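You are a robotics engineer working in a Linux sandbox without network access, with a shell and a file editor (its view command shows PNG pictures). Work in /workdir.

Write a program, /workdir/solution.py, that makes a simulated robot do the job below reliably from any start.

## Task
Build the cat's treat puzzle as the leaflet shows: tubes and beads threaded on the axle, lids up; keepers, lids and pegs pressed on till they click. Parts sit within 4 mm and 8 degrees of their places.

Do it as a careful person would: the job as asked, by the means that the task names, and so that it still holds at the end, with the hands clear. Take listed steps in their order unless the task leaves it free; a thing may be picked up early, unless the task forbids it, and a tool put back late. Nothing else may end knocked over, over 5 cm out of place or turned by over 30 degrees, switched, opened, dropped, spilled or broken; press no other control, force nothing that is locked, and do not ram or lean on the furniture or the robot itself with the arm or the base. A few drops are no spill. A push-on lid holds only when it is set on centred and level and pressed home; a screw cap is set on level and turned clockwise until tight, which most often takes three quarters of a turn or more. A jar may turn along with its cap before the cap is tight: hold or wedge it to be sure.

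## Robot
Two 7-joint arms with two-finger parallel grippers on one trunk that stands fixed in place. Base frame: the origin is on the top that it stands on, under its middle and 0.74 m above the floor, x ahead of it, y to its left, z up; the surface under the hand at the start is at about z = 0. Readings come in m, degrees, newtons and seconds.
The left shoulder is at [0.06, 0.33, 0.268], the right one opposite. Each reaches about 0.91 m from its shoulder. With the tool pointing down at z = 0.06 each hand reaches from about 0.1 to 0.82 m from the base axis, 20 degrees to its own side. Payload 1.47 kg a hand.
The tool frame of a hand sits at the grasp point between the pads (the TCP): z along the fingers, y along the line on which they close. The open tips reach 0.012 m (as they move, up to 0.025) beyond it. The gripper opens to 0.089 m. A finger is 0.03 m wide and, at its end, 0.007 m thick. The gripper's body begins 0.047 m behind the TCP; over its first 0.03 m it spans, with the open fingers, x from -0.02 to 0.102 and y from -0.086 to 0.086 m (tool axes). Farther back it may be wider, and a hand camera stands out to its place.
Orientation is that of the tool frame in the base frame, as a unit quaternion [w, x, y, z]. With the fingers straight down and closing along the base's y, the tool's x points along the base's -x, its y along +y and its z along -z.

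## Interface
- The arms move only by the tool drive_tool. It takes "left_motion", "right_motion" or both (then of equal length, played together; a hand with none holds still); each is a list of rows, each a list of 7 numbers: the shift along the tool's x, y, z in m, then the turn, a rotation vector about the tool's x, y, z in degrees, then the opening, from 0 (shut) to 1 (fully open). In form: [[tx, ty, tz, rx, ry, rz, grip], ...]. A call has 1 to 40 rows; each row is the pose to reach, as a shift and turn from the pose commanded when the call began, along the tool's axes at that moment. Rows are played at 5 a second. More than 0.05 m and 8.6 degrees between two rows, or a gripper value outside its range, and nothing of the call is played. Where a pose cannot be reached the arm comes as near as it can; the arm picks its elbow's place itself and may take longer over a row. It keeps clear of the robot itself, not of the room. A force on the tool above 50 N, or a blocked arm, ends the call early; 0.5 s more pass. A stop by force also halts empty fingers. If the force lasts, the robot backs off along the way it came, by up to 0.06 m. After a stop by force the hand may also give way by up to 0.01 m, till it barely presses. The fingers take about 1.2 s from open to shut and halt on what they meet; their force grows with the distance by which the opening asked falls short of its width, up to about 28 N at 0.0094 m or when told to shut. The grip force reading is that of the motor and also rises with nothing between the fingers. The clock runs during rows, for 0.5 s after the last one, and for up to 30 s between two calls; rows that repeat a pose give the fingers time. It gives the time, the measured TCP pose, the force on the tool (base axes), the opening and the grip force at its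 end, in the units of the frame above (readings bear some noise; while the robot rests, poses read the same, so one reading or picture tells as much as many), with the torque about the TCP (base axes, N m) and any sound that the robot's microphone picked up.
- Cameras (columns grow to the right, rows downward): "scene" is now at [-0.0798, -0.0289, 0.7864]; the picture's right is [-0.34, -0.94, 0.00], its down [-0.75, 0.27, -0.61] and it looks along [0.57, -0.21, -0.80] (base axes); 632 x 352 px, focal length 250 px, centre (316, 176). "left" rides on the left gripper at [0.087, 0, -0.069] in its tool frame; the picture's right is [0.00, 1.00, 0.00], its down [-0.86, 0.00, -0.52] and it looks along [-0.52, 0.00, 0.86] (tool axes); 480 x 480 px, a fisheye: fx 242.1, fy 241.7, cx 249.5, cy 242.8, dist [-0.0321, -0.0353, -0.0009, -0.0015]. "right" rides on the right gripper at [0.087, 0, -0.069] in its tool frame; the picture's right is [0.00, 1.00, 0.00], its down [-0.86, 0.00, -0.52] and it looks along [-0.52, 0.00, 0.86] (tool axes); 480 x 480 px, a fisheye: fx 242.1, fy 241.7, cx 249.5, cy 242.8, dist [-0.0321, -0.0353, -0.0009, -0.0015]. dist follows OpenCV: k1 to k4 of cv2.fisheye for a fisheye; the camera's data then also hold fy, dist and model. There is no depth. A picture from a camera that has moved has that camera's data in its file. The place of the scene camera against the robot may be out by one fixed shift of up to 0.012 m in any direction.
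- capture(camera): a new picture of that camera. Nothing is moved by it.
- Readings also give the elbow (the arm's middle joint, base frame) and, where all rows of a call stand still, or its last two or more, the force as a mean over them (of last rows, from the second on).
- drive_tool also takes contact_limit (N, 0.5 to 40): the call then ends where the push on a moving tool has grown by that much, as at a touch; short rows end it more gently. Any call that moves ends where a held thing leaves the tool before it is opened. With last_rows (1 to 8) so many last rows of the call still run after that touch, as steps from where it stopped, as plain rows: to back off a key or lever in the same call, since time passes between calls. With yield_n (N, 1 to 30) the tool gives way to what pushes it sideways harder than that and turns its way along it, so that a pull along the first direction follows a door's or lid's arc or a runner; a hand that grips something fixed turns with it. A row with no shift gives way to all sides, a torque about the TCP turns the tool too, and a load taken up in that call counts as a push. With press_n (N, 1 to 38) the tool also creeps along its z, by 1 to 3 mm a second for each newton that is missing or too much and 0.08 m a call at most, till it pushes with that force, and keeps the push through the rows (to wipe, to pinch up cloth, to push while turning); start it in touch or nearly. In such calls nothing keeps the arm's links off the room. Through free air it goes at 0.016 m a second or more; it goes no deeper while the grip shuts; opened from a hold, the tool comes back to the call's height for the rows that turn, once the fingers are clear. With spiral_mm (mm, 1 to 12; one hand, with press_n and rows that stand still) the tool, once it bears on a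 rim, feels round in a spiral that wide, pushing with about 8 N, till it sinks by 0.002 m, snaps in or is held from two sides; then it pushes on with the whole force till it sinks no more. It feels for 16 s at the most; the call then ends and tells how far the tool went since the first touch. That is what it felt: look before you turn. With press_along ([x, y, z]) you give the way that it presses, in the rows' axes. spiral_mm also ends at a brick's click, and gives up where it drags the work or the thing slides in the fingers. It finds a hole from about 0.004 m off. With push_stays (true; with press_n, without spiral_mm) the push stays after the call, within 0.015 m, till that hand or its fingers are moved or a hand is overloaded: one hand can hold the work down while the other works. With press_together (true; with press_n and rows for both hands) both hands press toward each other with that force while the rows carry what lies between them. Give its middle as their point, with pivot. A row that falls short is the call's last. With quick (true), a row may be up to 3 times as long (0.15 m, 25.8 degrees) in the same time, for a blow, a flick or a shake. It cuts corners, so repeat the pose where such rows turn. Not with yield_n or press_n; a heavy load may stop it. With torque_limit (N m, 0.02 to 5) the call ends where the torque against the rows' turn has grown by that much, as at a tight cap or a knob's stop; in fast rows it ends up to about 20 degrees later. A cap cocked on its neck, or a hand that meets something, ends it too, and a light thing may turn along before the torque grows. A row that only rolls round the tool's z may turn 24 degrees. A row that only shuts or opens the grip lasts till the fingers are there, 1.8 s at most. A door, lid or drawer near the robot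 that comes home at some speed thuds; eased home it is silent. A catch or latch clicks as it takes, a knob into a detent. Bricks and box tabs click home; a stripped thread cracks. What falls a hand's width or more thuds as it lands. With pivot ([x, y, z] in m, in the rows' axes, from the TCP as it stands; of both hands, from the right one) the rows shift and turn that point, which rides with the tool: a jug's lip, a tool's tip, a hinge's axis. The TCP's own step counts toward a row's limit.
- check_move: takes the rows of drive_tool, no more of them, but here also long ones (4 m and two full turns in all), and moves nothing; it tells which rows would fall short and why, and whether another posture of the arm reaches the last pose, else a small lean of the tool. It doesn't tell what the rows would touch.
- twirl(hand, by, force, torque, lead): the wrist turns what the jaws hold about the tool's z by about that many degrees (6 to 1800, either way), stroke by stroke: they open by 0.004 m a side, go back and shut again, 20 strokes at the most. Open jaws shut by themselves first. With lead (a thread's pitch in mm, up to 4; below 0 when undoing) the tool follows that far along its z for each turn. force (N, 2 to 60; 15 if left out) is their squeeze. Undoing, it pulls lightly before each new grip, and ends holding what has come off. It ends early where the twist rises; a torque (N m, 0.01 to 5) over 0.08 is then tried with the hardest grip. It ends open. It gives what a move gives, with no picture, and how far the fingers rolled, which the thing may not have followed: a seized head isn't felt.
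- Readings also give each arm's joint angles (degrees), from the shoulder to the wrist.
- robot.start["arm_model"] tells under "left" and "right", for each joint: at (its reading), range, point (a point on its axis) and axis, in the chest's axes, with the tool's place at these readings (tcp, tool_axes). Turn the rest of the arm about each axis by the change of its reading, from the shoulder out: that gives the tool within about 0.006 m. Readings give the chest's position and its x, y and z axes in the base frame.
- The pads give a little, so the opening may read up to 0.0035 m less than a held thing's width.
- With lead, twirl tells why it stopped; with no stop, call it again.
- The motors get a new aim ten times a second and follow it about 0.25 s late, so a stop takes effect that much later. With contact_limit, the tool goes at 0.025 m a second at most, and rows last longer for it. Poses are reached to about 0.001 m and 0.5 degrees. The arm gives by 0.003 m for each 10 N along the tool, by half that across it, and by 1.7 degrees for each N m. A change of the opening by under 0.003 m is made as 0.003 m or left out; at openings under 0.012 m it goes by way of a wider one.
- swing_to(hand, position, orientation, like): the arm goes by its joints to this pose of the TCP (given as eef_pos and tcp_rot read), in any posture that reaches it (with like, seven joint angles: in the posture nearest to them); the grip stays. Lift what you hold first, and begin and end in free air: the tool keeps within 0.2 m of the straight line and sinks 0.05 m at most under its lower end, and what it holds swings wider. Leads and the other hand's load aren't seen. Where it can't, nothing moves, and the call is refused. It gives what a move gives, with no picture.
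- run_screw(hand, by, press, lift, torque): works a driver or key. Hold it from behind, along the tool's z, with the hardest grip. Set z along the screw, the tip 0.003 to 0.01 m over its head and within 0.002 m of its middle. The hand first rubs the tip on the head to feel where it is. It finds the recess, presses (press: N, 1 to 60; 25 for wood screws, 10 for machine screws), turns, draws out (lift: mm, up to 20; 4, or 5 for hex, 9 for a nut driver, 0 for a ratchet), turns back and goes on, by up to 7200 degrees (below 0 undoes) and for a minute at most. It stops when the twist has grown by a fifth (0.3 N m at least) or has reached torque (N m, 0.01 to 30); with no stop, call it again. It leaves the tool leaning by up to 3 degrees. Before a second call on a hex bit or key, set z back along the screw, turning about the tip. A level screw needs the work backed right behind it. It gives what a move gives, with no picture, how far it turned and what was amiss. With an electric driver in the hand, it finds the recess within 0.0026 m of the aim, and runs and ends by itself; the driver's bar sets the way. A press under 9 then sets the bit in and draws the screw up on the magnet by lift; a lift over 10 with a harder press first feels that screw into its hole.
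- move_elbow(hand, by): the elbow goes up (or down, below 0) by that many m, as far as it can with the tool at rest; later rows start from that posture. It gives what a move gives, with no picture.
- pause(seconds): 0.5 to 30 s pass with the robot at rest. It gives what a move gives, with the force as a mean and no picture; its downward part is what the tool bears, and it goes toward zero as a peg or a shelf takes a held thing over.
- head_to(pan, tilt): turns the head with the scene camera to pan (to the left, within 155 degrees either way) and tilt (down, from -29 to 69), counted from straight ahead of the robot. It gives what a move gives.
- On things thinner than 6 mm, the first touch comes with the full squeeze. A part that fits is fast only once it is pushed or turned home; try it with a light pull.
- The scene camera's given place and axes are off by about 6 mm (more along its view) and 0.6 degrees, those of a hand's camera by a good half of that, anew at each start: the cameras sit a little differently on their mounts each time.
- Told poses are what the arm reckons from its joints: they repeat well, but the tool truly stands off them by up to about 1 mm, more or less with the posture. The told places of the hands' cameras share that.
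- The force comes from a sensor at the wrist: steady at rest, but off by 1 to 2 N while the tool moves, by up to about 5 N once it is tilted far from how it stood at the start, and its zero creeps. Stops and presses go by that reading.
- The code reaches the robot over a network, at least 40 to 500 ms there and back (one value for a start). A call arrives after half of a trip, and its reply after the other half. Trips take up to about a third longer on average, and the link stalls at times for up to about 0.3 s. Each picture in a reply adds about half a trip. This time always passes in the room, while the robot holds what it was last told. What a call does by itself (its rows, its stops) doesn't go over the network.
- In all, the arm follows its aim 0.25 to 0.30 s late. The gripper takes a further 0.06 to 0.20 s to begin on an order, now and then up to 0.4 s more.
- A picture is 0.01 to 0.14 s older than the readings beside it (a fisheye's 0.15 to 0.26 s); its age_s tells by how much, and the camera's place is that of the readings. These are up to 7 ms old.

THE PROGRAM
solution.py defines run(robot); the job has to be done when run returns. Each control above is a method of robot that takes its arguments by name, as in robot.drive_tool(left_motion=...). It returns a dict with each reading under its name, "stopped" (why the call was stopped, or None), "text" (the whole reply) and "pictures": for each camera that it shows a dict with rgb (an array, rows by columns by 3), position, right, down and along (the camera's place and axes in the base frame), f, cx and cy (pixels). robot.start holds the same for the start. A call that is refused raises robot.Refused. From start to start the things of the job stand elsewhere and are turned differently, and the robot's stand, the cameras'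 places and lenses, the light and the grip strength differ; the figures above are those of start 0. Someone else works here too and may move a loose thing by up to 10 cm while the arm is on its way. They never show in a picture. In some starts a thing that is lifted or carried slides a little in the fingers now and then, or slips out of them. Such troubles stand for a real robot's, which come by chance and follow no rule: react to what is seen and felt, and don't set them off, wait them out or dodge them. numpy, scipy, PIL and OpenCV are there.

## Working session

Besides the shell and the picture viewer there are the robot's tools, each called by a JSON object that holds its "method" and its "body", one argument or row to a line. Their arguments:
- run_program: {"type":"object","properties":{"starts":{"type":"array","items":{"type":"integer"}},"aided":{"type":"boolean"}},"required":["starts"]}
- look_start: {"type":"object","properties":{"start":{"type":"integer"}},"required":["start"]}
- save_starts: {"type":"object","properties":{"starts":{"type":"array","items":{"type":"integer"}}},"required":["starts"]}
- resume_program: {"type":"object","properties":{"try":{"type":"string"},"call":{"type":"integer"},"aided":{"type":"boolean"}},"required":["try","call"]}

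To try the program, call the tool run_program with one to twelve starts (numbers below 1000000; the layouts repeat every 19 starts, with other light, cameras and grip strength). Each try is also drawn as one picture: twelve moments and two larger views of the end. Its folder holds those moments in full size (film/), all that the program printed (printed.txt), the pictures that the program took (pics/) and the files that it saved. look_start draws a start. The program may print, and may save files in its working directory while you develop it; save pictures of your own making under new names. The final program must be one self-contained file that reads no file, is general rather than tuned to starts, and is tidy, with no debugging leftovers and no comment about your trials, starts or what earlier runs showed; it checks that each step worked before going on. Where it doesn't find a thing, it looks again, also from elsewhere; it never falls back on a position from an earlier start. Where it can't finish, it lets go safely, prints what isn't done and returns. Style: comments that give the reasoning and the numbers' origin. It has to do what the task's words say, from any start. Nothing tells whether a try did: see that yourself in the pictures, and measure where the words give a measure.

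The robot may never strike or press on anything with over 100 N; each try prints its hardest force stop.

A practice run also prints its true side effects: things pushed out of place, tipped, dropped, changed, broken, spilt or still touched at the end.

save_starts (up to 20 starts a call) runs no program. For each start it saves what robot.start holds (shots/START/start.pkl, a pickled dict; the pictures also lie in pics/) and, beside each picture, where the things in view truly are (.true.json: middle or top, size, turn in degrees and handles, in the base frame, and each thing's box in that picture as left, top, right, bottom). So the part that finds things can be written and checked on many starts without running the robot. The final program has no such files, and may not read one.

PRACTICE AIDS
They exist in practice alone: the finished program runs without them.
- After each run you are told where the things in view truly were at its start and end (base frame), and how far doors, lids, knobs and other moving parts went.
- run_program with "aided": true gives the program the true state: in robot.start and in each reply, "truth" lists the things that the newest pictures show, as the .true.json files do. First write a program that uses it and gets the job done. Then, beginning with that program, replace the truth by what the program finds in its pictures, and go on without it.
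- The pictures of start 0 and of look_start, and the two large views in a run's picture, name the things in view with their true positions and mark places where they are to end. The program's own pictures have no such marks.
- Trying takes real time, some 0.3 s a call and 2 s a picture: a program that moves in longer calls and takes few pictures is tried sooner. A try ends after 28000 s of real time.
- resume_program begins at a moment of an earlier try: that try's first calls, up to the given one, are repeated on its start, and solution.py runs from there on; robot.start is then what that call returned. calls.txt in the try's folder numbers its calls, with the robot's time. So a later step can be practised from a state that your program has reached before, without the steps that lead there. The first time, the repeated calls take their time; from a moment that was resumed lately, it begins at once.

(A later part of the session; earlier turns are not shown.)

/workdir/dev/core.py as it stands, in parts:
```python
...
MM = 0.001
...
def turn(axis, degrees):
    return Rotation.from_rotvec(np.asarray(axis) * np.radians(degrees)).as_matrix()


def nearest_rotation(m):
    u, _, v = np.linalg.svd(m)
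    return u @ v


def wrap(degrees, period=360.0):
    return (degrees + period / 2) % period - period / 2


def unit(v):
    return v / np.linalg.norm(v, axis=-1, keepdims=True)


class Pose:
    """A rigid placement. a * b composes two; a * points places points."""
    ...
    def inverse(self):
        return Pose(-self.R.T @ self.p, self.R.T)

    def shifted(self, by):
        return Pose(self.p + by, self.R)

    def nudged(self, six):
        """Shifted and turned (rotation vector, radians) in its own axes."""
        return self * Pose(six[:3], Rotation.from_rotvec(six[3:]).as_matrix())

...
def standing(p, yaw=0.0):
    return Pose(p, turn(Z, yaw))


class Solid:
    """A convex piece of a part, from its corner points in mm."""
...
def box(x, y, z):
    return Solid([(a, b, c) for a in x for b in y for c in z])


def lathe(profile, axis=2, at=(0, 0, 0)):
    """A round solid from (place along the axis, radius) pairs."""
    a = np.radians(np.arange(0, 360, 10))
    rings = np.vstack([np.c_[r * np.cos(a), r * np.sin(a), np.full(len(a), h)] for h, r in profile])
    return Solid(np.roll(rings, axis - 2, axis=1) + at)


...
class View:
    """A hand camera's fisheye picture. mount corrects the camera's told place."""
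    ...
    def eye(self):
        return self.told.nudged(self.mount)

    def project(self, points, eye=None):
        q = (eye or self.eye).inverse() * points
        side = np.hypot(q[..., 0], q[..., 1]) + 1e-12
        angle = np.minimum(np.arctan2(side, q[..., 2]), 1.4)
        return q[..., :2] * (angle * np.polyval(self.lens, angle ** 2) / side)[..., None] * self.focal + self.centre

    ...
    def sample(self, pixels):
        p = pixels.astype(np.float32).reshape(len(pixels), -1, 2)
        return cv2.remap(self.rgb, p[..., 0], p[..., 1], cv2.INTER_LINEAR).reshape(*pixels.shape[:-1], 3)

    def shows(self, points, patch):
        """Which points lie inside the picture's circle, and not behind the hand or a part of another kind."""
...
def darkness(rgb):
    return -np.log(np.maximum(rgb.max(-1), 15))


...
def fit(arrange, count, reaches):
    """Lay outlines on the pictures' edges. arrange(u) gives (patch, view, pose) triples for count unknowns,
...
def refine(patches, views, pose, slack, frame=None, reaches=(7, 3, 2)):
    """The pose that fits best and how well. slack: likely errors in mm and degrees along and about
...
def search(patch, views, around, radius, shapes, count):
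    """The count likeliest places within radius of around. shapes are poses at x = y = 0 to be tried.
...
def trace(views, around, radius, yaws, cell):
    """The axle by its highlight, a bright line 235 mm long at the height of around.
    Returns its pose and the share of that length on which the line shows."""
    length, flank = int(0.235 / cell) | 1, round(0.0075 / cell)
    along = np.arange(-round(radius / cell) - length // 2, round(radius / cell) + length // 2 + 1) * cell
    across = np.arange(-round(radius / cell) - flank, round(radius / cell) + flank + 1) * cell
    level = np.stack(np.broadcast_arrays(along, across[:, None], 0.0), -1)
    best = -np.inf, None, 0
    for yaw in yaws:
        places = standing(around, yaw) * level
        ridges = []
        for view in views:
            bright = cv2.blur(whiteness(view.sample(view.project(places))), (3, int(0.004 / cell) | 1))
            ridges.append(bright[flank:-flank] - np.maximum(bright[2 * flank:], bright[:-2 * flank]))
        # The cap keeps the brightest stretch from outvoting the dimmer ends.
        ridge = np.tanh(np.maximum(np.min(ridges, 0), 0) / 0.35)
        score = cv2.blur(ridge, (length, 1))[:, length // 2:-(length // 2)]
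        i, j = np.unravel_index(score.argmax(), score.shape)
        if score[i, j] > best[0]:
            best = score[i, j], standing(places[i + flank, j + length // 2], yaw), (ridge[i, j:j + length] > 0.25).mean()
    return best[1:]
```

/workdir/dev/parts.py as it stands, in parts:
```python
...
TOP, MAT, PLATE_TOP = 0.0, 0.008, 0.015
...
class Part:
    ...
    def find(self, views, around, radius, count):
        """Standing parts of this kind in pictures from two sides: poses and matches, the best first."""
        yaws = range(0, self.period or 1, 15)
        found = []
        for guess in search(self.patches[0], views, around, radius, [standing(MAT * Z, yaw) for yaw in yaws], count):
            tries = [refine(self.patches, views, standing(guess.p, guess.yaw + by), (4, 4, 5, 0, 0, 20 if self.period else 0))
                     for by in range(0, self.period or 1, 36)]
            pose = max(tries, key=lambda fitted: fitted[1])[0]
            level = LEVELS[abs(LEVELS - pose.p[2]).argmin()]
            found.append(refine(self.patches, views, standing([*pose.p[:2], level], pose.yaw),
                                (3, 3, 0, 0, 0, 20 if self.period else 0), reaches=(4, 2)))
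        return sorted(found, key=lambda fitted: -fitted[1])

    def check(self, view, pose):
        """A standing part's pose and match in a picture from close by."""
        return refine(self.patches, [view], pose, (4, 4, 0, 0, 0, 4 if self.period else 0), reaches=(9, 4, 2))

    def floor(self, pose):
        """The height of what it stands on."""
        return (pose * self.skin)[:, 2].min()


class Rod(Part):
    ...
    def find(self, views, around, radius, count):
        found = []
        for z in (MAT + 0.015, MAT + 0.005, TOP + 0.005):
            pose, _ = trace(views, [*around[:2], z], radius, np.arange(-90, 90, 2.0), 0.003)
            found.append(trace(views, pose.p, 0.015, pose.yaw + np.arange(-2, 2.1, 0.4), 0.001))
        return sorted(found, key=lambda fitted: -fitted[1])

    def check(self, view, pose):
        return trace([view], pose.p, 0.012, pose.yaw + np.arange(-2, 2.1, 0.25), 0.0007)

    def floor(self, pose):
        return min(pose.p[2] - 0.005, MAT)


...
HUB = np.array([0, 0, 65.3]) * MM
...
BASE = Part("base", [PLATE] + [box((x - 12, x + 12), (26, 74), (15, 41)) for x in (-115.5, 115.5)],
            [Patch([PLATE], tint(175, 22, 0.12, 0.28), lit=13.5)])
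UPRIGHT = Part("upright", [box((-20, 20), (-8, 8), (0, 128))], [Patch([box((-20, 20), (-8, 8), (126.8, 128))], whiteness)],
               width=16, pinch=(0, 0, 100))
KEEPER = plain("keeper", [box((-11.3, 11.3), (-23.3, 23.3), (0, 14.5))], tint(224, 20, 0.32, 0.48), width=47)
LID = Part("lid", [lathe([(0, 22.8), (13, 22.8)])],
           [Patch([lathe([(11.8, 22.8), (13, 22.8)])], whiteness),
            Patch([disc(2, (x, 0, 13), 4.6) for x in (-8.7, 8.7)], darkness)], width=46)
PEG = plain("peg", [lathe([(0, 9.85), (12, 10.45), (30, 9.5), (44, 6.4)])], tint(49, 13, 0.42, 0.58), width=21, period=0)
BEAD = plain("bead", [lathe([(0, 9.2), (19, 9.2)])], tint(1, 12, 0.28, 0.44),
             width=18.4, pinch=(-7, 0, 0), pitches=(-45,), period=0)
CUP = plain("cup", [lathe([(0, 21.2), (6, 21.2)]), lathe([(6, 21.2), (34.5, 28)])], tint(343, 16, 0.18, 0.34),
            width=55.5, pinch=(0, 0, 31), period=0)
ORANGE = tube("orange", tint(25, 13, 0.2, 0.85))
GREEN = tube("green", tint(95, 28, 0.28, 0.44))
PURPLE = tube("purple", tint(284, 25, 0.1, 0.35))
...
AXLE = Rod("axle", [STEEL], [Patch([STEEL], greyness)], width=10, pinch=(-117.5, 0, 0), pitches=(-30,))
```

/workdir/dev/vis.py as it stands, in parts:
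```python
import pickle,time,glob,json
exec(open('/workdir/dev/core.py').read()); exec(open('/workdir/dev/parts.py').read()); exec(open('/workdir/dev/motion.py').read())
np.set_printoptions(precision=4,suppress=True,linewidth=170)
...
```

```bash
cd /workdir/dev; python - <<'E'
s=open('core.py').read()
a=s.index("        # The cap keeps the brightest")
s=s[:a]+'''        # The cap keeps the brightest stretch from outvoting the dimmer ends; the near end, to be gripped, counts most.
        ridge = np.tanh(np.maximum(np.min(ridges, 0), 0) / 0.35)
        score = cv2.filter2D(ridge, -1, np.linspace(1.3, 0.7, length)[None] / length)[:, length // 2:-(length // 2)]
        i, j = np.unravel_index(score.argmax(), score.shape)
        if score[i, j] > best[1]:
            best = standing(places[i + flank, j + length // 2], yaw), score[i, j]
    return best[0], min(best[1] / 0.7, 1.5)
'''
s=s.replace("best = -np.inf, None, 0","best = None, -np.inf").replace("Returns its pose and the share of that length on which the line shows.","Returns its pose and how well the line shows (about 1 for the axle).")
open('core.py','w').write(s)
s=open('parts.py').read()
s=s.replace("for by in range(0, self.period or 1, 36)]","for by in range(0, self.period or 1, 20)]").replace("lathe([(11.8, 22.8), (13, 22.8)])","lathe([(11.8, 23), (13, 23)])").replace("lathe([(0, 22.8), (13, 22.8)])","lathe([(0, 23), (13, 23)])")
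open('parts.py','w').write(s)
E
cat > motion.py <<'E'


# ---------------------------------------------------------------- the hands

FULL_OPENING = 0.0887
DOWN = np.diag([1.0, -1.0, -1.0])
# The hand camera's place and line of sight in the tool's frame; pitched by OVERHEAD it looks straight down.
CAMERA, SIGHT, OVERHEAD = np.array([0.087, 0, -0.069]), unit(np.array([-0.52, 0, 0.855])), -31


class Mishap(Exception):
    """Something went wrong that another attempt may put right."""


def tool(p, yaw, pitch=0.0):
    """A hand pointing down, its camera side towards yaw; pitch leans the fingers away from the camera."""
    return Pose(p, turn(Z, yaw) @ turn(Y, pitch) @ DOWN)


def looking(at, distance, yaw, pitch=OVERHEAD):
    R = tool(at, yaw, pitch).R
    return Pose(at - R @ (SIGHT * distance + CAMERA), R)


def heading(pose):
    """The yaw of tool(), read from the line on which the fingers close."""
    return np.degrees(np.arctan2(pose.R[0, 1], -pose.R[1, 1]))


def fingertips(opening):
    """The fingers' four end corners. They swing on links 55 mm long: 12 mm beyond the TCP when open, 24 when shut."""
    reach = np.sqrt(0.055 ** 2 - (opening / 2 - 0.0089) ** 2) - 0.030
    return np.array([(x, y * opening / 2, reach) for x in (-0.015, 0.015) for y in (-1, 1)])


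def hand_shape(opening):
    """Body, fingers and knuckles in the tool's frame, a little larger than they look from the camera."""
    inner, end = opening / 2 / MM + 1.2, fingertips(opening)[0, 2] / MM
    solids = [box((-25, 35), (-70, 70), (-75, -49))]
    for side in (-1, 1):
        solids.append(Solid([(x, side * (inner + y), end + z) for x in (-17, 17)
                             for y, z in ((0, 1), (7, 1), (12, -20), (15, -45), (0, -60))]))
        solids.append(Solid([(x, side * y, z) for x in (-19, 19)
                             for y, z in ((inner, end - 36), (inner + 18, end - 36), (inner + 42, -50), (5, -55))]))
    return solids


CAMERA_AND_WRIST = [box((35, 102), (-30, 30), (-110, -47)), box((-40, 40), (-55, 55), (-200, -75))]


class Hand:
    def __init__(self, robot, side, rest):
        self.robot, self.side, self.rest = robot, side, rest
        self.model = robot.start["arm_model"][side]
        self.chest = np.array(robot.start["chest position"])
        self.shoulder = self.chest + self.model["point"][1]
        self.mount = np.zeros(6)
        self.load, self.in_hand = None, None
        self.read(robot.start)
        self.opening = min(self.width, FULL_OPENING)
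        self.aim = self.pose

    def read(self, reply):
        w, *xyz = reply[self.side + "_tcp_rot"]
        self.pose = Pose(reply[self.side + "_eef_pos"], Rotation.from_quat([*xyz, w]).as_matrix())
        self.force = np.array(reply[self.side + "_wrist_force"])
        self.width = reply[self.side + "_gripper_width"]
        self.elbow = np.array(reply[self.side + "_elbow"])
        self.reply = reply
        if self.load:
            self.load.pose = self.pose * self.in_hand
            # The pads give by up to 3.5 mm, so only a narrower reading means that the part is gone.
            if self.width < self.load.part.width - 0.006 or "left the tool" in (reply["stopped"] or ""):
                lost, self.load = self.load, None
                lost.known = False
                raise Mishap(f"the {lost.part.name} slipped out of the fingers")
        return reply

    def picture(self):
        view = View(self.robot.capture(camera=self.side)["pictures"][self.side], self.mount)
        view.screens.append((hand_shape(self.width), self.pose, ()))
        return view

    def kinematics(self, joints):
        """The tool's pose, and each joint's point and axis, at these joint angles."""
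        chain, points, axes = Pose(self.chest), [], []
        for point, axis, by in zip(self.model["point"], self.model["axis"], joints - self.model["at"]):
            points.append(chain * point)
            axes.append(chain.R @ axis)
            spin = turn(unit(np.array(axis)), by)
            chain = chain * Pose(point - spin @ point, spin)
        hand = Pose(self.model["tcp"], nearest_rotation(np.array(self.model["tool_axes"]).T))
        return chain * hand, np.array(points), np.array(axes)

    def elbow_up(self, goal):
        """Joint angles for goal with the elbow high (third joint straight), and how far they miss it."""
        joints = np.array([0.0, 10, 0, 90, 0, 80, 0])
        low, high = np.array(self.model["range"]).T
        moving = [0, 1, 3, 4, 5, 6]
        for _ in range(60):
            pose, points, axes = self.kinematics(joints)
            miss = np.r_[goal.p - pose.p, 0.3 * Rotation.from_matrix(goal.R @ pose.R.T).as_rotvec()]
            if np.linalg.norm(miss) < 1e-4:
                break
            rates = np.r_[np.cross(axes, pose.p - points).T, 0.3 * axes.T][:, moving]
            step = np.linalg.solve(rates.T @ rates + 2e-4 * np.eye(6), rates.T @ miss)
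            joints[moving] += np.degrees(step) * min(1, 0.3 / abs(step).max())
            joints = np.clip(joints, low, high)
        return joints, np.linalg.norm(miss)

    def reaches(self, goal):
        """With 15 mm to spare, and short of the end of the wrist's range."""
        joints, miss = self.elbow_up(goal.shifted(0.015 * unit((goal.p - self.shoulder) * (1, 1, 0))))
        return miss < 5e-4 and abs(joints[6]) < 160

    def bearing(self, pose):
        """The heading, counted so that it never jumps within the wrist's range."""
        x, y, _ = pose.p - self.shoulder
        arm = np.degrees(np.arctan2(y, x))
        return arm + wrap(heading(pose) - arm)

    def path(self, start, goal, step):
        a, b = self.bearing(start), self.bearing(goal)
        lean = Rotation.from_matrix(turn(Z, -b) @ goal.R @ start.R.T @ turn(Z, a)).as_rotvec(degrees=True)
        swept = np.hypot(b - a + lean[2], np.linalg.norm(lean[:2]))
        count = int(max(1, np.ceil(np.linalg.norm(goal.p - start.p) / step), np.ceil(swept / 8)))
        return [Pose(start.p + (goal.p - start.p) * k, turn(Z, a + (b - a) * k) @ turn(lean, k) @ turn(Z, -a) @ start.R)
                for k in np.arange(1, count + 1) / count]

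    def drive(self, poses, **options):
        rows = [self.aim.inverse() * pose for pose in poses]
        rows = [[*row.p, *Rotation.from_matrix(row.R).as_rotvec(degrees=True), self.opening / FULL_OPENING] for row in rows]
        self.aim = poses[-1]
        return self.read(self.robot.drive_tool(**{self.side + "_motion": np.array(rows).tolist()}, **options))

    def move(self, *goals, step=None):
        """Through free air. Each goal is held for a row, so that the lagging arm doesn't cut the corner."""
        step = step or (0.03 if self.load else 0.045)
        poses = [self.pose]
        for goal in goals:
            poses += self.path(poses[-1], goal, step) + [goal]
        self.aim = self.pose
        for first in range(1, len(poses), 40):
            if self.drive(poses[first:first + 40])["stopped"]:
                raise Mishap(f"the {self.side} arm was stopped on its way")
        if np.linalg.norm(self.pose.p - goals[-1].p) > 0.006:
            raise Mishap(f"the {self.side} arm fell short")

    def touch(self, goal, step=0.003):
        """Slowly towards goal. Returns how far short of it the hand met something."""
        self.aim = self.pose
        way = unit(goal.p - self.pose.p)
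        self.drive(self.path(self.pose, goal, max(step, np.linalg.norm(goal.p - self.pose.p) / 38)) + [goal], contact_limit=4)
        self.aim = self.pose
        return (goal.p - self.pose.p) @ way

    def steer(self, aim):
        """A step in touch with something, where the arm stays behind its aim. The last rows give a mean force."""
        return self.drive(self.path(self.aim, aim, 0.004) + [aim] * 2)

    def grip(self, opening):
        self.opening = opening
        self.drive([self.aim] * 2)

    def swing(self, goal):
        x, y, z, w = Rotation.from_matrix(goal.R).as_quat()
        self.read(self.robot.swing_to(hand=self.side, position=goal.p.tolist(), orientation=[w, x, y, z],
                                      like=self.elbow_up(goal)[0].tolist()))
        self.aim = self.pose

    def raise_elbow(self):
        """Left to itself the elbow sinks sideways, which makes the arm soft and brings it near the easel."""
        sunk = self.kinematics(self.elbow_up(self.pose)[0])[1][3, 2] - self.elbow[2]
        if sunk > 0.02:
            self.read(self.robot.move_elbow(hand=self.side, by=float(sunk)))
E
cat > job.py <<'E'


# ---------------------------------------------------------------- the job

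# Places on the base (mm), by the leaflet. The base's x runs along the axle, from the orange tube to the purple one.
SOCKET, AXLE_HEIGHT, TUBE_PITCH = np.array([115.5, 50, 15]) * MM, 0.125, 0.077
STUDS = np.array([(-120, -68, 15), (-72, -36, 15), (-24, -68, 15), (24, -36, 15)]) * MM
RING = np.array([100, -52, 15]) * MM
TRAIN = [(PURPLE, 1), (BEAD, 0.5), (GREEN, 0), (BEAD, -0.5), (ORANGE, -1)]
# Where the hands search: the middle of the top, and its right and left thirds with the parts that lie there.
MIDDLE = np.array([0.53, -0.2, PLATE_TOP])
RIGHT_SIDE, RIGHT_KIT = np.array([0.54, -0.56, MAT]), [UPRIGHT] * 2 + [KEEPER] * 2 + [PEG] * 4 + [BEAD] * 2 + [CUP]
LEFT_SIDE, LEFT_KIT = np.array([0.55, 0.13, MAT]), [AXLE, PURPLE, GREEN, ORANGE] + [LID] * 3
# The bare strip that both hands reach. For threading, the axle's tip is at this origin and its rest runs along x.
BENCH = standing((0.32, 0.11, TOP), 90)
# Distance, yaw and pitch of the views of the base from which each camera's mount is worked out.
CALIBRATION = {"right": [(0.28, 0, -25), (0.25, 90, -15), (0.2, 45, 15), (0.25, -80, -15), (0.18, 0, -20)],
               "left": [(0.28, 0, -20), (0.28, 90, 5), (0.22, 50, 20), (0.27, -100, -31), (0.25, -50, -35)]}
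# Offsets in steps for feeling round an opening that was missed: the aim itself, then two rings.
FEEL = np.array([(0, 0)] + [(r * np.cos(a), r * np.sin(a)) for r in (1, 2) for a in np.arange(6 * r) * np.pi / (3 * r)])
ALONG_X = turn(Y, 90)


class Unfinished(Exception):
    """A step failed at every attempt."""


class Thing:
    """One of the kit's parts. seat is its place on the base once it is there."""

    def __init__(self, part, pose):
        self.part, self.pose, self.known, self.seat = part, pose, False, None


class Job:
    def __init__(self, robot):
        self.left = Hand(robot, "left", tool((0.42, 0.36, 0.28), 0))
        self.right = Hand(robot, "right", tool((0.50, -0.36, 0.28), 0))
        self.base = Thing(BASE, Pose(MIDDLE))
        self.kit = [Thing(part, Pose(RIGHT_SIDE)) for part in RIGHT_KIT] + [Thing(part, Pose(LEFT_SIDE)) for part in LEFT_KIT]
        self.axle = self.loose(AXLE)[0]
        self.threaded = []

    def loose(self, part):
        return [thing for thing in self.kit if thing.part is part and not thing.seat and thing not in getattr(self, "threaded", ())]

    def placed(self, part):
        return [thing for thing in self.kit if thing.part is part and thing.seat]

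    # ------------------------------------------------------------ getting about

    def clutter(self, *without):
        return np.vstack([thing.pose * thing.part.skin for thing in [self.base] + self.kit
                          if thing.known and thing not in without] + [[(0, 0, -1)]])

    @staticmethod
    def clearance(solids, poses, points):
        near = [pose.inverse() * points[np.linalg.norm(points - pose.p, axis=1) < 0.28] for pose in poses]
        near = np.vstack(near + [[(1, 1, 1)]])
        return min(solid.distance(near).min() for solid in solids)

    def travel(self, hand, goal, riders=()):
        """Up, across and down. A load stays as low as the things on the way allow, so that it can't fall far."""
        other = self.left if hand is self.right else self.right
        if not other.load and np.linalg.norm((other.pose.p - goal.p)[:2]) < 0.3 and goal is not hand.rest:
            self.travel(other, other.rest)
        points = self.clutter(hand.load, *riders)
        shape = hand_shape(max(hand.width, hand.opening)) + CAMERA_AND_WRIST
        cargo = [(thing.part, hand.pose.inverse() * thing.pose) for thing in (hand.load, *riders) if thing]
        for z in np.arange(max(hand.pose.p[2], goal.p[2]), 0.4, 0.012):
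            start, end = Pose([*hand.pose.p[:2], z], hand.pose.R), Pose([*goal.p[:2], z], goal.R)
            way = [start] + hand.path(start, end, 0.02)
            # Cradles and holders on the mats are under 25 mm high. An empty hand keeps above the tallest part.
            lowest = min((pose * held * part.skin)[:, 2].min() for pose in way for part, held in cargo) if cargo else z - 0.15
            if (len(way) < 3 or lowest > 0.03 and self.clearance(shape, way, points) > 0.015
                    and all(self.clearance(part.solids, [pose * held for pose in way], points) > 0.015 for part, held in cargo)):
                break
        hand.move(start, end, goal)
        for thing, (_, held) in zip(riders, cargo[1:]):
            thing.pose = hand.pose * held
        hand.raise_elbow()

    def look(self, hand, pose=None):
        if pose:
            self.travel(hand, pose)
        view = hand.picture()
        view.screens += [(thing.part.solids, thing.pose, thing.part.patches) for thing in self.kit
                         if thing.known and np.linalg.norm((thing.pose.p - view.eye.p)[:2]) < 0.25]
        return view

    # ------------------------------------------------------------ finding things

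    def seek_base(self, views):
        """Its outline can't tell which way round it stands; its sockets are on the side of the robot."""
        shapes = [standing((0, 0, TOP), yaw) for yaw in range(0, 180, 6)]
        fits = [refine(BASE.patches, views, guess, (20, 20, 0, 0, 0, 8), reaches=(12, 5, 2))
                for guess in search(BASE.patches[0], views, self.base.pose.p, 0.2, shapes, 2)]
        pose, match = max(fits, key=lambda fitted: fitted[1], default=(None, 0))
        if match < 0.4:
            raise Mishap("the base is not to be seen")
        self.put_base(pose)

    def put_base(self, pose):
        self.base.pose, self.base.known = standing([*pose.p[:2], TOP], pose.yaw), True
        for thing in self.kit:
            if thing.seat:
                thing.pose = self.base.pose * thing.seat

    def check_base(self, hand, view):
        """Bring the base's place up to date. Returns how far it has moved."""
        before = self.base.pose
        pose, match = refine(BASE.patches, [view], before, (5, 5, 0, 0, 0, 3))
        if match > 0.55:
            self.put_base(pose)
        else:
            self.seek_base([self.look(hand, looking(before.p, 0.36, 0))])
            return np.inf
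        return np.linalg.norm(self.base.pose * SOCKET - before * SOCKET)

    def calibrate(self, hand):
        """The camera sits some 4 mm and 0.4 degrees off its told place; only the true one makes all views agree."""
        self.seek_base([self.look(hand, looking(self.base.pose.p + (0.1 * Y if hand is self.left else 0), 0.33, 0))])
        at = self.base.pose.p + PLATE_TOP * Z + (0.05 * Y if hand is self.left else 0)
        views = [self.look(hand, looking(at, *sight)) for sight in CALIBRATION[hand.side]]

        def arrange(u):
            hand.mount[:] = u[:6] * np.repeat([0.004, 0.007], 3)
            pose = self.base.pose.nudged(np.r_[u[6:9] * (0.01, 0.01, 0.001), 0, 0, u[9] * 0.05])
            return [(BASE.patches[0], view, pose) for view in views]
        u, _ = fit(arrange, 10, (12, 6, 3, 2))
        pose = arrange(u)[0][2]
        if min(refine(BASE.patches, [view], pose, (0.1, 0, 0, 0, 0, 0), reaches=(2,))[1] for view in views) < 0.5:
            hand.mount[:] = 0
            raise Mishap("the views of the base don't agree")
        self.put_base(pose)

    def survey(self, hand, around, things):
        """Find the things in pairs of views from above, and from other sides as long as one is missing."""
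        for way, distance in ((Y, 0.33), (X, 0.33), (X + Y, 0.3), (X - Y, 0.38)):
            missing = [thing for thing in things if not thing.known]
            if not missing:
                return
            views = []
            for side in (-1, 1):
                at = around + side * 0.06 * way
                pose = looking(at, distance, np.degrees(np.arctan2(*(at - hand.shoulder)[1::-1])))
                while not hand.reaches(pose):
                    pose = pose.shifted(0.02 * unit((hand.shoulder + 0.4 * X - pose.p) * (1, 1, 0)))
                views.append(self.look(hand, pose))
            for part in dict.fromkeys(thing.part for thing in missing):
                kind = [thing for thing in self.kit if thing.part is part]
                wanted = [thing for thing in missing if thing.part is part]
                for pose, match in part.find(views, around, 0.22, len(kind) + 3):
                    if wanted and match > 0.6 and not any(
                            thing.known and np.linalg.norm((thing.pose.p - pose.p)[:2]) < 0.012 for thing in kind):
                        wanted[0].pose, wanted[0].known = pose, True
                        wanted.pop(0)
        missing = [thing.part.name for thing in things if not thing.known]
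        if missing:
            raise Mishap("not found: " + ", ".join(missing))

    # ------------------------------------------------------------ taking and leaving

    def grasp(self, hand, thing, towards, pitches, period):
        """The hand's pose and opening for taking thing: in reach, clear of the rest, its heading near towards."""
        part = thing.part
        yaws = thing.pose.yaw + np.arange(0, 360, period) if period else towards + np.arange(0, 360, 15)
        options = sorted((abs(wrap(yaw - towards)) + 4 * abs(pitch - pitches[0]), yaw, pitch) for yaw in yaws for pitch in pitches)
        points, best = self.clutter(thing), None
        for _, yaw, pitch in options:
            pose = tool(standing(thing.pose.p, yaw) * part.pinch, yaw, pitch)
            pose.p[2] += max(0, part.floor(thing.pose) + 0.0015 - (pose * fingertips(part.width))[:, 2].min())
            if hand.reaches(pose) and hand.reaches(pose.shifted(0.12 * Z)):
                for opening in part.width + np.array([0.018, 0.009]):
                    room = self.clearance(hand_shape(opening) + CAMERA_AND_WRIST,
                                          [pose.shifted(z * Z) for z in (0, 0.02, 0.04, 0.06)], points)
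                    if room > 0.003:
                        return pose, opening
                    if not best or room > best[0]:
                        best = room, pose, opening
        return best and best[1:]

    def approach(self, hand, thing, towards, pitches=None, period=None):
        """Hover over thing and look, until it is seen where the hand is about to take it. Returns the grasp."""
        part = thing.part
        for _ in range(4):
            if not thing.known:
                self.survey(hand, np.r_[thing.pose.p[:2], MAT], [thing])
            plan = self.grasp(hand, thing, towards, pitches or part.pitches, period or part.period)
            if not plan:
                return None
            pose, hand.opening = plan
            top = thing.pose.p[2] + part.height
            view = self.look(hand, pose.shifted((top + 0.03 - (pose * fingertips(part.width))[:, 2].min()) * Z))
            seen, match = part.check(view, thing.pose)
            moved = np.linalg.norm(seen.p - thing.pose.p)
            thing.known = match > 0.55
            if thing.known:
                thing.pose = seen
                if moved < 0.008:
                    return self.grasp(hand, thing, heading(pose), pitches or part.pitches, period or part.period)[0], view
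        raise Mishap(f"the {part.name} is not where it seemed to be")

    def close_on(self, hand, thing, pose):
        part = thing.part
        hand.move(pose.shifted((hand.pose.p[2] - pose.p[2] - 0.015) * Z))
        if hand.touch(pose, step=0.005) > 0.003:
            raise Mishap(f"the fingers met something on the way down to the {part.name}")
        opening = hand.opening
        hand.grip(0)
        if abs(hand.width - part.width) > 0.004:
            hand.grip(opening)
            raise Mishap(f"the fingers didn't close on the {part.name}")
        # The fingers centre the part between them and square up its flat sides.
        yaw = heading(hand.pose)
        if part in (LID, ORANGE, GREEN, PURPLE):
            yaw += wrap(thing.pose.yaw - yaw, 180)
        held = hand.pose.inverse() * standing(thing.pose.p, yaw)
        hand.load, hand.in_hand = thing, Pose(held.p * (1, 0, 1), held.R)

    def take(self, hand, thing, towards, pitches=None):
        """Pick thing up. What the right hand can't reach, the left one brings to the bench first."""
        plan = self.approach(hand, thing, towards, pitches)
        if not plan and hand is self.right and not self.left.load:
            self.bring(self.left, thing, self.free_spot(thing))
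            plan = self.approach(hand, thing, towards, pitches)
        if not plan:
            raise Mishap(f"the {thing.part.name} is out of reach")
        self.close_on(hand, thing, plan[0])

    def check_load(self, hand, view):
        """A load may slide down or tip in the fingers; see how it sits now."""
        load = hand.load
        frame = standing(hand.pose.p, heading(hand.pose))
        fits = [refine(load.part.patches, [view], load.pose.shifted(-drop * Z), (0.5, 0.7, 4, 0, 1, 0), frame)
                for drop in np.arange(0, 0.035, 0.005)]
        pose, match = max(fits, key=lambda fitted: fitted[1])
        if match > fits[0][1] + 0.1 or match > 0.5 and np.linalg.norm(fits[0][0].p - load.pose.p) > 0.002:
            load.pose, hand.in_hand = pose, hand.pose.inverse() * pose

    def holding(self, hand, pose):
        """The hand's pose that puts its load at pose."""
        return pose * hand.in_hand.inverse()

    def let_go(self, hand, spare=0.018):
        thing, hand.load = hand.load, None
        hand.grip(thing.part.width + spare)
        above = thing.pose * thing.part.skin
        rise = above[:, 2].max() + 0.03 - (hand.pose * fingertips(thing.part.width))[:, 2].min()
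        hand.move(hand.pose.shifted(rise * Z), step=0.02)

    def set_down(self, hand, pose):
        goal = self.holding(hand, pose)
        self.travel(hand, goal.shifted(0.04 * Z))
        hand.touch(goal.shifted(-0.004 * Z))
        hand.load.pose = Pose([*hand.load.pose.p[:2], pose.p[2]], pose.R)
        self.let_go(hand)

    def free_spot(self, thing):
        points = self.clutter(thing)
        spots = [BENCH * (x, y, 0) for x in np.arange(-0.06, 0.13, 0.03) for y in (0, -0.02)]
        room = [min(np.linalg.norm((points - spot)[:, :2], axis=1).min(), 0.06) for spot in spots]
        return Pose(spots[np.argmax(room)], BENCH.R)

    def bring(self, hand, thing, pose, pitches=None):
        self.take(hand, thing, pose.yaw, pitches)
        self.set_down(hand, pose)

    # ------------------------------------------------------------ fitting parts to the base

    def carry_over(self, seat, gap, riders=()):
        """Bring the right hand's load to gap above its seat, wherever the base is by then. Returns the hand's goal."""
        hand = self.right
        for _ in range(4):
            self.travel(hand, self.holding(hand, self.base.pose * seat).shifted((gap + 0.03) * Z), riders)
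            view = self.look(hand)
            self.check_load(hand, view)
            if self.check_base(hand, view) < 0.005:
                return self.holding(hand, self.base.pose * seat)
        raise Mishap("the base's place stays in doubt")

    def lower(self, goal, gap, snug):
        """Lower the load into a seat whose rim is gap higher; it is in once it gets within snug of goal."""
        hand = self.right
        for offset in FEEL[:7]:
            aim = goal.shifted(np.r_[offset * 0.002, 0])
            # The arm overshoots by half a millimetre the way it goes, so the last two stages go the same way.
            hand.move(aim.shifted((gap + 0.012) * Z), step=0.01)
            hand.move(aim.shifted((gap + 0.004) * Z), step=0.004)
            if hand.touch(aim.shifted(-0.002 * Z), step=0.002) < snug + 0.002:
                return
        raise Mishap(f"the {hand.load.part.name} doesn't go in")

    def press(self, force, depth):
        """Push down until a click, at most with this force and this far. Returns whether it clicked."""
        hand = self.right
        start, idle, clicked = hand.pose, hand.force, False
        inward = unit((hand.shoulder - start.p) * (1, 1, 0))
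        for _ in range(16):
            push, sunk = hand.force - idle, start.p[2] - hand.pose.p[2]
            if clicked or push[2] > force or sunk > depth or hand.reply["stopped"] and push[2] > 15:
                break
            # Under load the arm gives outwards by 0.4 of what it gives upwards; what is left is steered out.
            astray = 0.6 * (start.p - hand.pose.p) + 0.12 * MM * push
            lean = Rotation.from_matrix(start.R @ hand.pose.R.T).as_rotvec(degrees=True)
            shift = astray * (1, 1, 0) + 0.0022 * (0.35 * inward - Z)
            clicked = hand.steer(Pose(hand.aim.p + shift, turn(lean, 0.6) @ hand.aim.R)).get("heard") == "snap"
        hand.steer(hand.pose)
        return clicked

    def click_home(self, thing, seat, gap, snug):
        """Set the load on its seat and press it till it clicks: in the grip as far as friction holds, then with shut fingers."""
        hand = self.right
        goal = self.carry_over(seat, gap)
        self.lower(goal, gap, snug)
        clicked = self.press(37, hand.pose.p[2] - goal.p[2] + 0.001)
        self.settle(thing, seat)
        if not clicked:
            hand.grip(0)
            top = tool(thing.pose.p + (thing.part.height + fingertips(0)[0, 2]) * Z, heading(hand.pose))
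            hand.move(top.shifted((snug + 0.012) * Z), step=0.01)
            hand.touch(top.shifted(-0.002 * Z), step=0.002)
            clicked = self.press(42, snug + 0.003)
            hand.move(top.shifted(0.04 * Z), step=0.02)
        if not clicked:
            thing.seat = None
            raise Mishap(f"the {thing.part.name} didn't click")

    def settle(self, thing, seat):
        thing.seat, thing.pose = seat, self.base.pose * seat
        self.let_go(self.right, spare=0.014)

    def confirm(self, thing):
        view = self.look(self.right)
        self.check_base(self.right, view)
        pose, match = thing.part.check(view, thing.pose)
        if match < 0.4 or np.linalg.norm(pose.p - thing.pose.p) > 0.004:
            thing.seat, thing.known = None, False
            raise Mishap(f"the {thing.part.name} doesn't sit in its place")

    def pocket_side(self, thing):
        """+1 if the upright's pocket opens towards its y. Seen from above, the pocket is darker than its back wall."""
        view = self.look(self.right, looking(thing.pose.p + UPRIGHT.height * Z, 0.16, wrap(thing.pose.yaw, 180)))
        pose, match = UPRIGHT.check(view, thing.pose)
        thing.known = match > 0.55
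        if not thing.known:
            raise Mishap("the upright is not where it seemed to be")
        thing.pose = pose
        line = np.array([(x, y, 128) for x in range(-3, 4) for y in np.arange(4.5, 8, 0.5)]) * MM
        shade = [darkness(view.sample(view.project(pose * (line * (1, side, 1))))).mean() for side in (1, -1)]
        return 1 if shade[0] > shade[1] else -1

    def fit_upright(self):
        thing = max(self.loose(UPRIGHT), key=lambda thing: thing.pose.p[0])
        self.survey(self.right, np.r_[thing.pose.p[:2], MAT], [thing])
        thing.pose = standing(thing.pose.p, wrap(thing.pose.yaw, 180))
        # It goes in with its y along the base's x, so one with the pocket towards y belongs at the base's -x end.
        end = -self.pocket_side(thing)
        if any(other.seat.p[0] * end > 0 for other in self.placed(UPRIGHT)):
            end, thing.pose = -end, standing(thing.pose.p, thing.pose.yaw + 180)
        plan = self.approach(self.right, thing, thing.pose.yaw, period=360)
        if not plan:
            raise Mishap("the upright is out of reach")
        self.close_on(self.right, thing, plan[0])
        seat = standing(SOCKET * (end, 1, 1), -90)
        self.lower(self.carry_over(seat, 0.026), 0.026, 0.003)
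        self.settle(thing, seat)
        self.confirm(thing)

    def fit_keeper(self, end):
        thing = self.loose(KEEPER)[0]
        self.take(self.right, thing, 90)
        self.click_home(thing, standing(SOCKET * (end, 1, 0) + 0.1363 * Z), 0.007, 0.004)

    def fit_lid(self, part):
        thing = min(self.loose(LID), key=lambda thing: np.linalg.norm(thing.pose.p - self.right.shoulder))
        self.take(self.right, thing, 90, pitches=(0,))
        under = self.placed(part)[0]
        self.click_home(thing, standing(under.seat.p + 0.078 * Z), 0.012, 0.008)

    def fit_peg(self, stud):
        thing = self.loose(PEG)[0]
        self.take(self.right, thing, 0)
        self.click_home(thing, standing(stud, -90), 0.01, 0.0085)

    def fit_cup(self):
        thing = self.loose(CUP)[0]
        self.take(self.right, thing, 0)
        seat = standing(RING, -90)
        self.lower(self.carry_over(seat, 0.007), 0.007, 0.003)
        self.settle(thing, seat)
        self.confirm(thing)

    # ------------------------------------------------------------ threading

    def axle_tip(self):
        """A frame at the axle's free end, x pointing back along it."""
        return self.axle.pose * Pose((0.1175, 0, 0), turn(Z, 180))

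    def sight_axle(self, *tubes):
        """Measure the axle, and the tubes that stand at it, from both sides."""
        at = self.axle_tip().p
        views = [self.look(self.right, looking(at + BENCH.R @ (-0.015, side * 0.06, 0), 0.2, BENCH.yaw)) for side in (-1, 1)]
        for thing in tubes:
            pose, match = refine(thing.part.patches, views, thing.pose, (4, 4, 0, 0, 0, 6), reaches=(9, 4, 2))
            thing.known = match > 0.5
            thing.pose = pose if thing.known else thing.pose
        pose, match = refine(AXLE.patches, views, self.axle.pose, (3, 4, 6, 0, 1, 1), self.axle_tip(), reaches=(12, 6, 3, 2))
        if match < 0.4:
            raise Mishap("the axle's tip is not to be seen")
        self.axle.pose = pose
        if self.left.load:
            self.left.in_hand = self.left.pose.inverse() * pose

    def present_axle(self):
        """The left hand holds the axle by its last 24 mm, rising by a degree to a tip just above the standing tubes' bores."""
        line = BENCH * Pose(HUB + 0.0012 * Z, turn(Y, 0.9)) * Pose((0.1175, 0, 0), turn(Z, 180))
        if not self.left.load:
            self.take(self.left, self.axle, 0)
            self.left.move(self.left.pose.shifted(0.03 * Z), step=0.008)
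            self.travel(self.left, self.holding(self.left, line))
        self.sight_axle()
        self.left.move(self.holding(self.left, line), step=0.003)

    def thread(self, thing, bore, length, free):
        """Push the right hand's load on until free of the axle shows behind it. bore: its bore's middle and x axis."""
        hand, tip = self.right, self.axle_tip()
        way, rise = tip.R[:, 0], tip.R[2, 0]

        def at(depth, offset=(0, 0)):
            """The hand's pose with the load's front this far on."""
            middle = tip * (depth - length / 2, *offset)
            middle[2] = max(tip.p[2] + offset[1] + rise * max(depth - length / 2, 0), bore.p[2] + 0.0003)
            return self.holding(hand, standing(middle, tip.yaw) * bore.inverse())
        self.travel(hand, at(-0.018))
        self.check_load(hand, self.look(hand))
        hand.move(at(-0.011), step=0.003)
        hand.move(at(-0.004), step=0.003)
        idle = hand.force
        # Pressing and sliding at once would drag the tip along, so each try is a straight peck.
        for offset in FEEL * 0.0018:
            hand.steer(at(-0.003, offset))
            for depth in (0.002, 0.0045, 0.007):
                hand.steer(at(depth, offset))
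                blocked = (idle - hand.force) @ way > 3
                if blocked:
                    hand.steer(at(-0.003, offset))
                    break
            if not blocked:
                break
        else:
            raise Mishap(f"the {thing.part.name} doesn't go on the axle")
        for depth in np.linspace(0.007, length + free, int((length + free) / 0.008) + 1)[1:]:
            push = tip.R.T @ (hand.force - idle)
            if push[0] < -10:
                break
            offset = offset + 0.25 * MM * push[1:]
            hand.steer(at(depth, offset))
        hand.steer(hand.pose)
        self.let_go(hand, spare=0.012)
        self.threaded.append(thing)
        front = (tip.inverse() * (thing.pose * bore.p))[0] + length / 2
        for ahead in self.threaded[-2::-1]:
            size = BEAD.height if ahead.part is BEAD else 0.056
            middle = (tip.inverse() * (ahead.pose * (HUB if size > 0.02 else BEAD.height / 2 * Z)))[0]
            ahead.pose = ahead.pose.shifted(max(0, front + size / 2 - middle) * BENCH.R[:, 0])
            front = max(front + size, middle + size / 2)
        if thing.part is not BEAD:
            thing.pose = standing([*thing.pose.p[:2], TOP], tip.yaw)

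    def stand_ready(self, hand, thing):
        """Stand a tube on the bench, in line with the axle and 22 mm short of its tip."""
        ready = BENCH * Pose((-0.05, 0, 0))
        if not thing.known or np.linalg.norm(thing.pose.p - ready.p) > 0.015:
            self.bring(hand, thing, ready, (0, -15, -30, -40))

    def thread_tube(self, part, free):
        thing = self.loose(part)[0]
        self.stand_ready(self.right, thing)
        self.sight_axle(thing)
        self.take(self.right, thing, BENCH.yaw, pitches=(-30,))
        self.right.move(self.right.pose.shifted(0.002 * Z))
        self.thread(thing, Pose(HUB), 0.056, free)

    def thread_bead(self):
        """Taken with the hand leaning by 45 degrees one way and held leaning the other way, its bore lies level."""
        thing = self.loose(BEAD)[0]
        self.sight_axle(self.threaded[-1])
        self.take(self.right, thing, 0)
        self.thread(thing, Pose(BEAD.height / 2 * Z, turn(Z, 180) @ ALONG_X), BEAD.height, 0.026)

    def centre_axle(self):
        """The parts take 206 of the axle's 235 mm: push it through until 14.5 mm stand out at either end."""
        hand = self.left
        self.sight_axle(self.threaded[-1], self.threaded[2])
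        tip = self.axle_tip()
        by = (0.0145 + 0.103 - (tip.inverse() * self.threaded[2].pose.p)[0]) * BENCH.R[:, 0]
        start, hand.load = hand.pose, None
        hand.grip(0.02)
        hand.move(start.shifted(by), step=0.004)
        hand.grip(0)
        hand.move(start, step=0.003)
        self.axle.pose = self.axle.pose.shifted(-by)
        hand.grip(0.03)
        hand.move(start.shifted(0.01 * BENCH.R[:, 0]), start.shifted(0.01 * BENCH.R[:, 0] + 0.1 * Z), step=0.02)
        self.travel(hand, hand.rest)

    def hang_axle(self):
        hand, green = self.right, self.threaded[2]
        riders = [thing for thing in self.threaded if thing is not green] + [self.axle]
        self.sight_axle(*self.threaded[::2])
        green.pose = standing(green.pose.p, self.axle_tip().yaw)
        self.take(hand, green, BENCH.yaw, pitches=(0,))
        foot = SOCKET[1] * Y + (AXLE_HEIGHT - 0.0005) * Z - HUB
        off_centre = (green.pose.inverse() * self.axle.pose.p)[0]
        goal = self.carry_over(Pose(foot - off_centre * X), 0.024, riders)
        self.lower(goal, 0.024, 0.004)
        self.axle.seat = Pose(foot + HUB)
        for thing, (part, place) in zip(self.threaded, TRAIN):
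            thing.seat = Pose(foot + place * 0.075 * X)
            if part is BEAD:
                thing.seat = Pose(thing.seat.p + HUB - BEAD.height / 2 * X, ALONG_X)
        self.put_base(self.base.pose)
        self.let_go(hand)
        self.confirm(green)

    def space_tube(self, part, place):
        hand, thing = self.right, self.placed(part)[0]
        view = self.look(hand, looking(thing.pose.p + HUB - 0.06 * self.base.pose.R[:, 1], 0.2, self.base.pose.yaw - 90))
        self.check_base(hand, view)
        pose, match = refine(part.patches, [view], thing.pose, (4, 0.5, 0.5, 3, 0, 0), self.base.pose * Pose(thing.seat.p + HUB))
        thing.seat.p[0] = (self.base.pose.inverse() * (pose * HUB))[0]
        thing.pose = self.base.pose * thing.seat
        by = place * TUBE_PITCH - thing.seat.p[0]
        if abs(by) > 0.0012:
            grasp = tool(thing.pose.p + 0.075 * Z, self.base.pose.yaw)
            hand.opening = 0.058
            self.travel(hand, grasp.shifted(0.06 * Z))
            self.close_on(hand, thing, grasp)
            hand.steer(hand.aim.shifted(by * self.base.pose.R[:, 0]))
            self.settle(thing, Pose(thing.seat.p + by * X))

    # ------------------------------------------------------------ the leaflet's steps

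    def attempt(self, step, *args):
        for _ in range(4):
            try:
                return step(*args)
            except Mishap as mishap:
                print(f"{step.__name__}: {mishap}")
                self.recover()
        raise Unfinished(step.__name__)

    def recover(self):
        hand = self.right
        if hand.load:
            hand.move(hand.pose.shifted(0.04 * Z), step=0.01)
            self.set_down(hand, self.free_spot(hand.load))

    def build(self):
        self.left.swing(self.left.rest)
        self.right.swing(self.right.rest)
        self.attempt(self.calibrate, self.right)
        self.attempt(self.survey, self.right, RIGHT_SIDE, self.kit[:len(RIGHT_KIT)])
        self.attempt(self.calibrate, self.left)
        self.attempt(self.survey, self.left, LEFT_SIDE, self.kit[len(RIGHT_KIT):])
        for _ in range(2):
            self.attempt(self.fit_upright)
        self.attempt(self.stand_ready, self.left, self.loose(PURPLE)[0])
        self.attempt(self.present_axle)
        for part, _ in TRAIN:
            if part is BEAD:
                self.attempt(self.thread_bead)
            else:
                self.attempt(self.thread_tube, part, 0.003 if part is ORANGE else 0.045)
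        self.attempt(self.centre_axle)
        self.attempt(self.hang_axle)
        for part, place in (ORANGE, -1), (PURPLE, 1), (GREEN, 0):
            self.attempt(self.space_tube, part, place)
        for end in (-1, 1):
            self.attempt(self.fit_keeper, end)
        for part in ORANGE, GREEN, PURPLE:
            self.attempt(self.fit_lid, part)
        for stud in STUDS:
            self.attempt(self.fit_peg, stud)
        self.attempt(self.fit_cup)


def run(robot):
    job = Job(robot)
    try:
        job.build()
    except Unfinished as step:
        print("Not done:", step)
    for hand in job.left, job.right:
        job.travel(hand, hand.rest)
E
python - <<'E'
import numpy as np
exec(open('/workdir/dev/core.py').read()); exec(open('/workdir/dev/parts.py').read()); exec(open('/workdir/dev/motion.py').read())
# bead: pick heading 0 pitch -45, part yaw 0; want tool(-90,+45)
held=tool((0,0,0),0,-45).inverse()*standing((0,0,0),0)
print((standing((0,0,0),90).inverse()*(tool((0,0,0),-90,45)*held)).R.round(2), (turn(Z,180)@turn(Y,90)).T.round(2))
E
```

```text
[[ 0.  0. -1.]
 [ 0. -1. -0.]
 [-1.  0. -0.]] [[-0.  0. -1.]
 [-0. -1.  0.]
 [-1.  0.  0.]]
```

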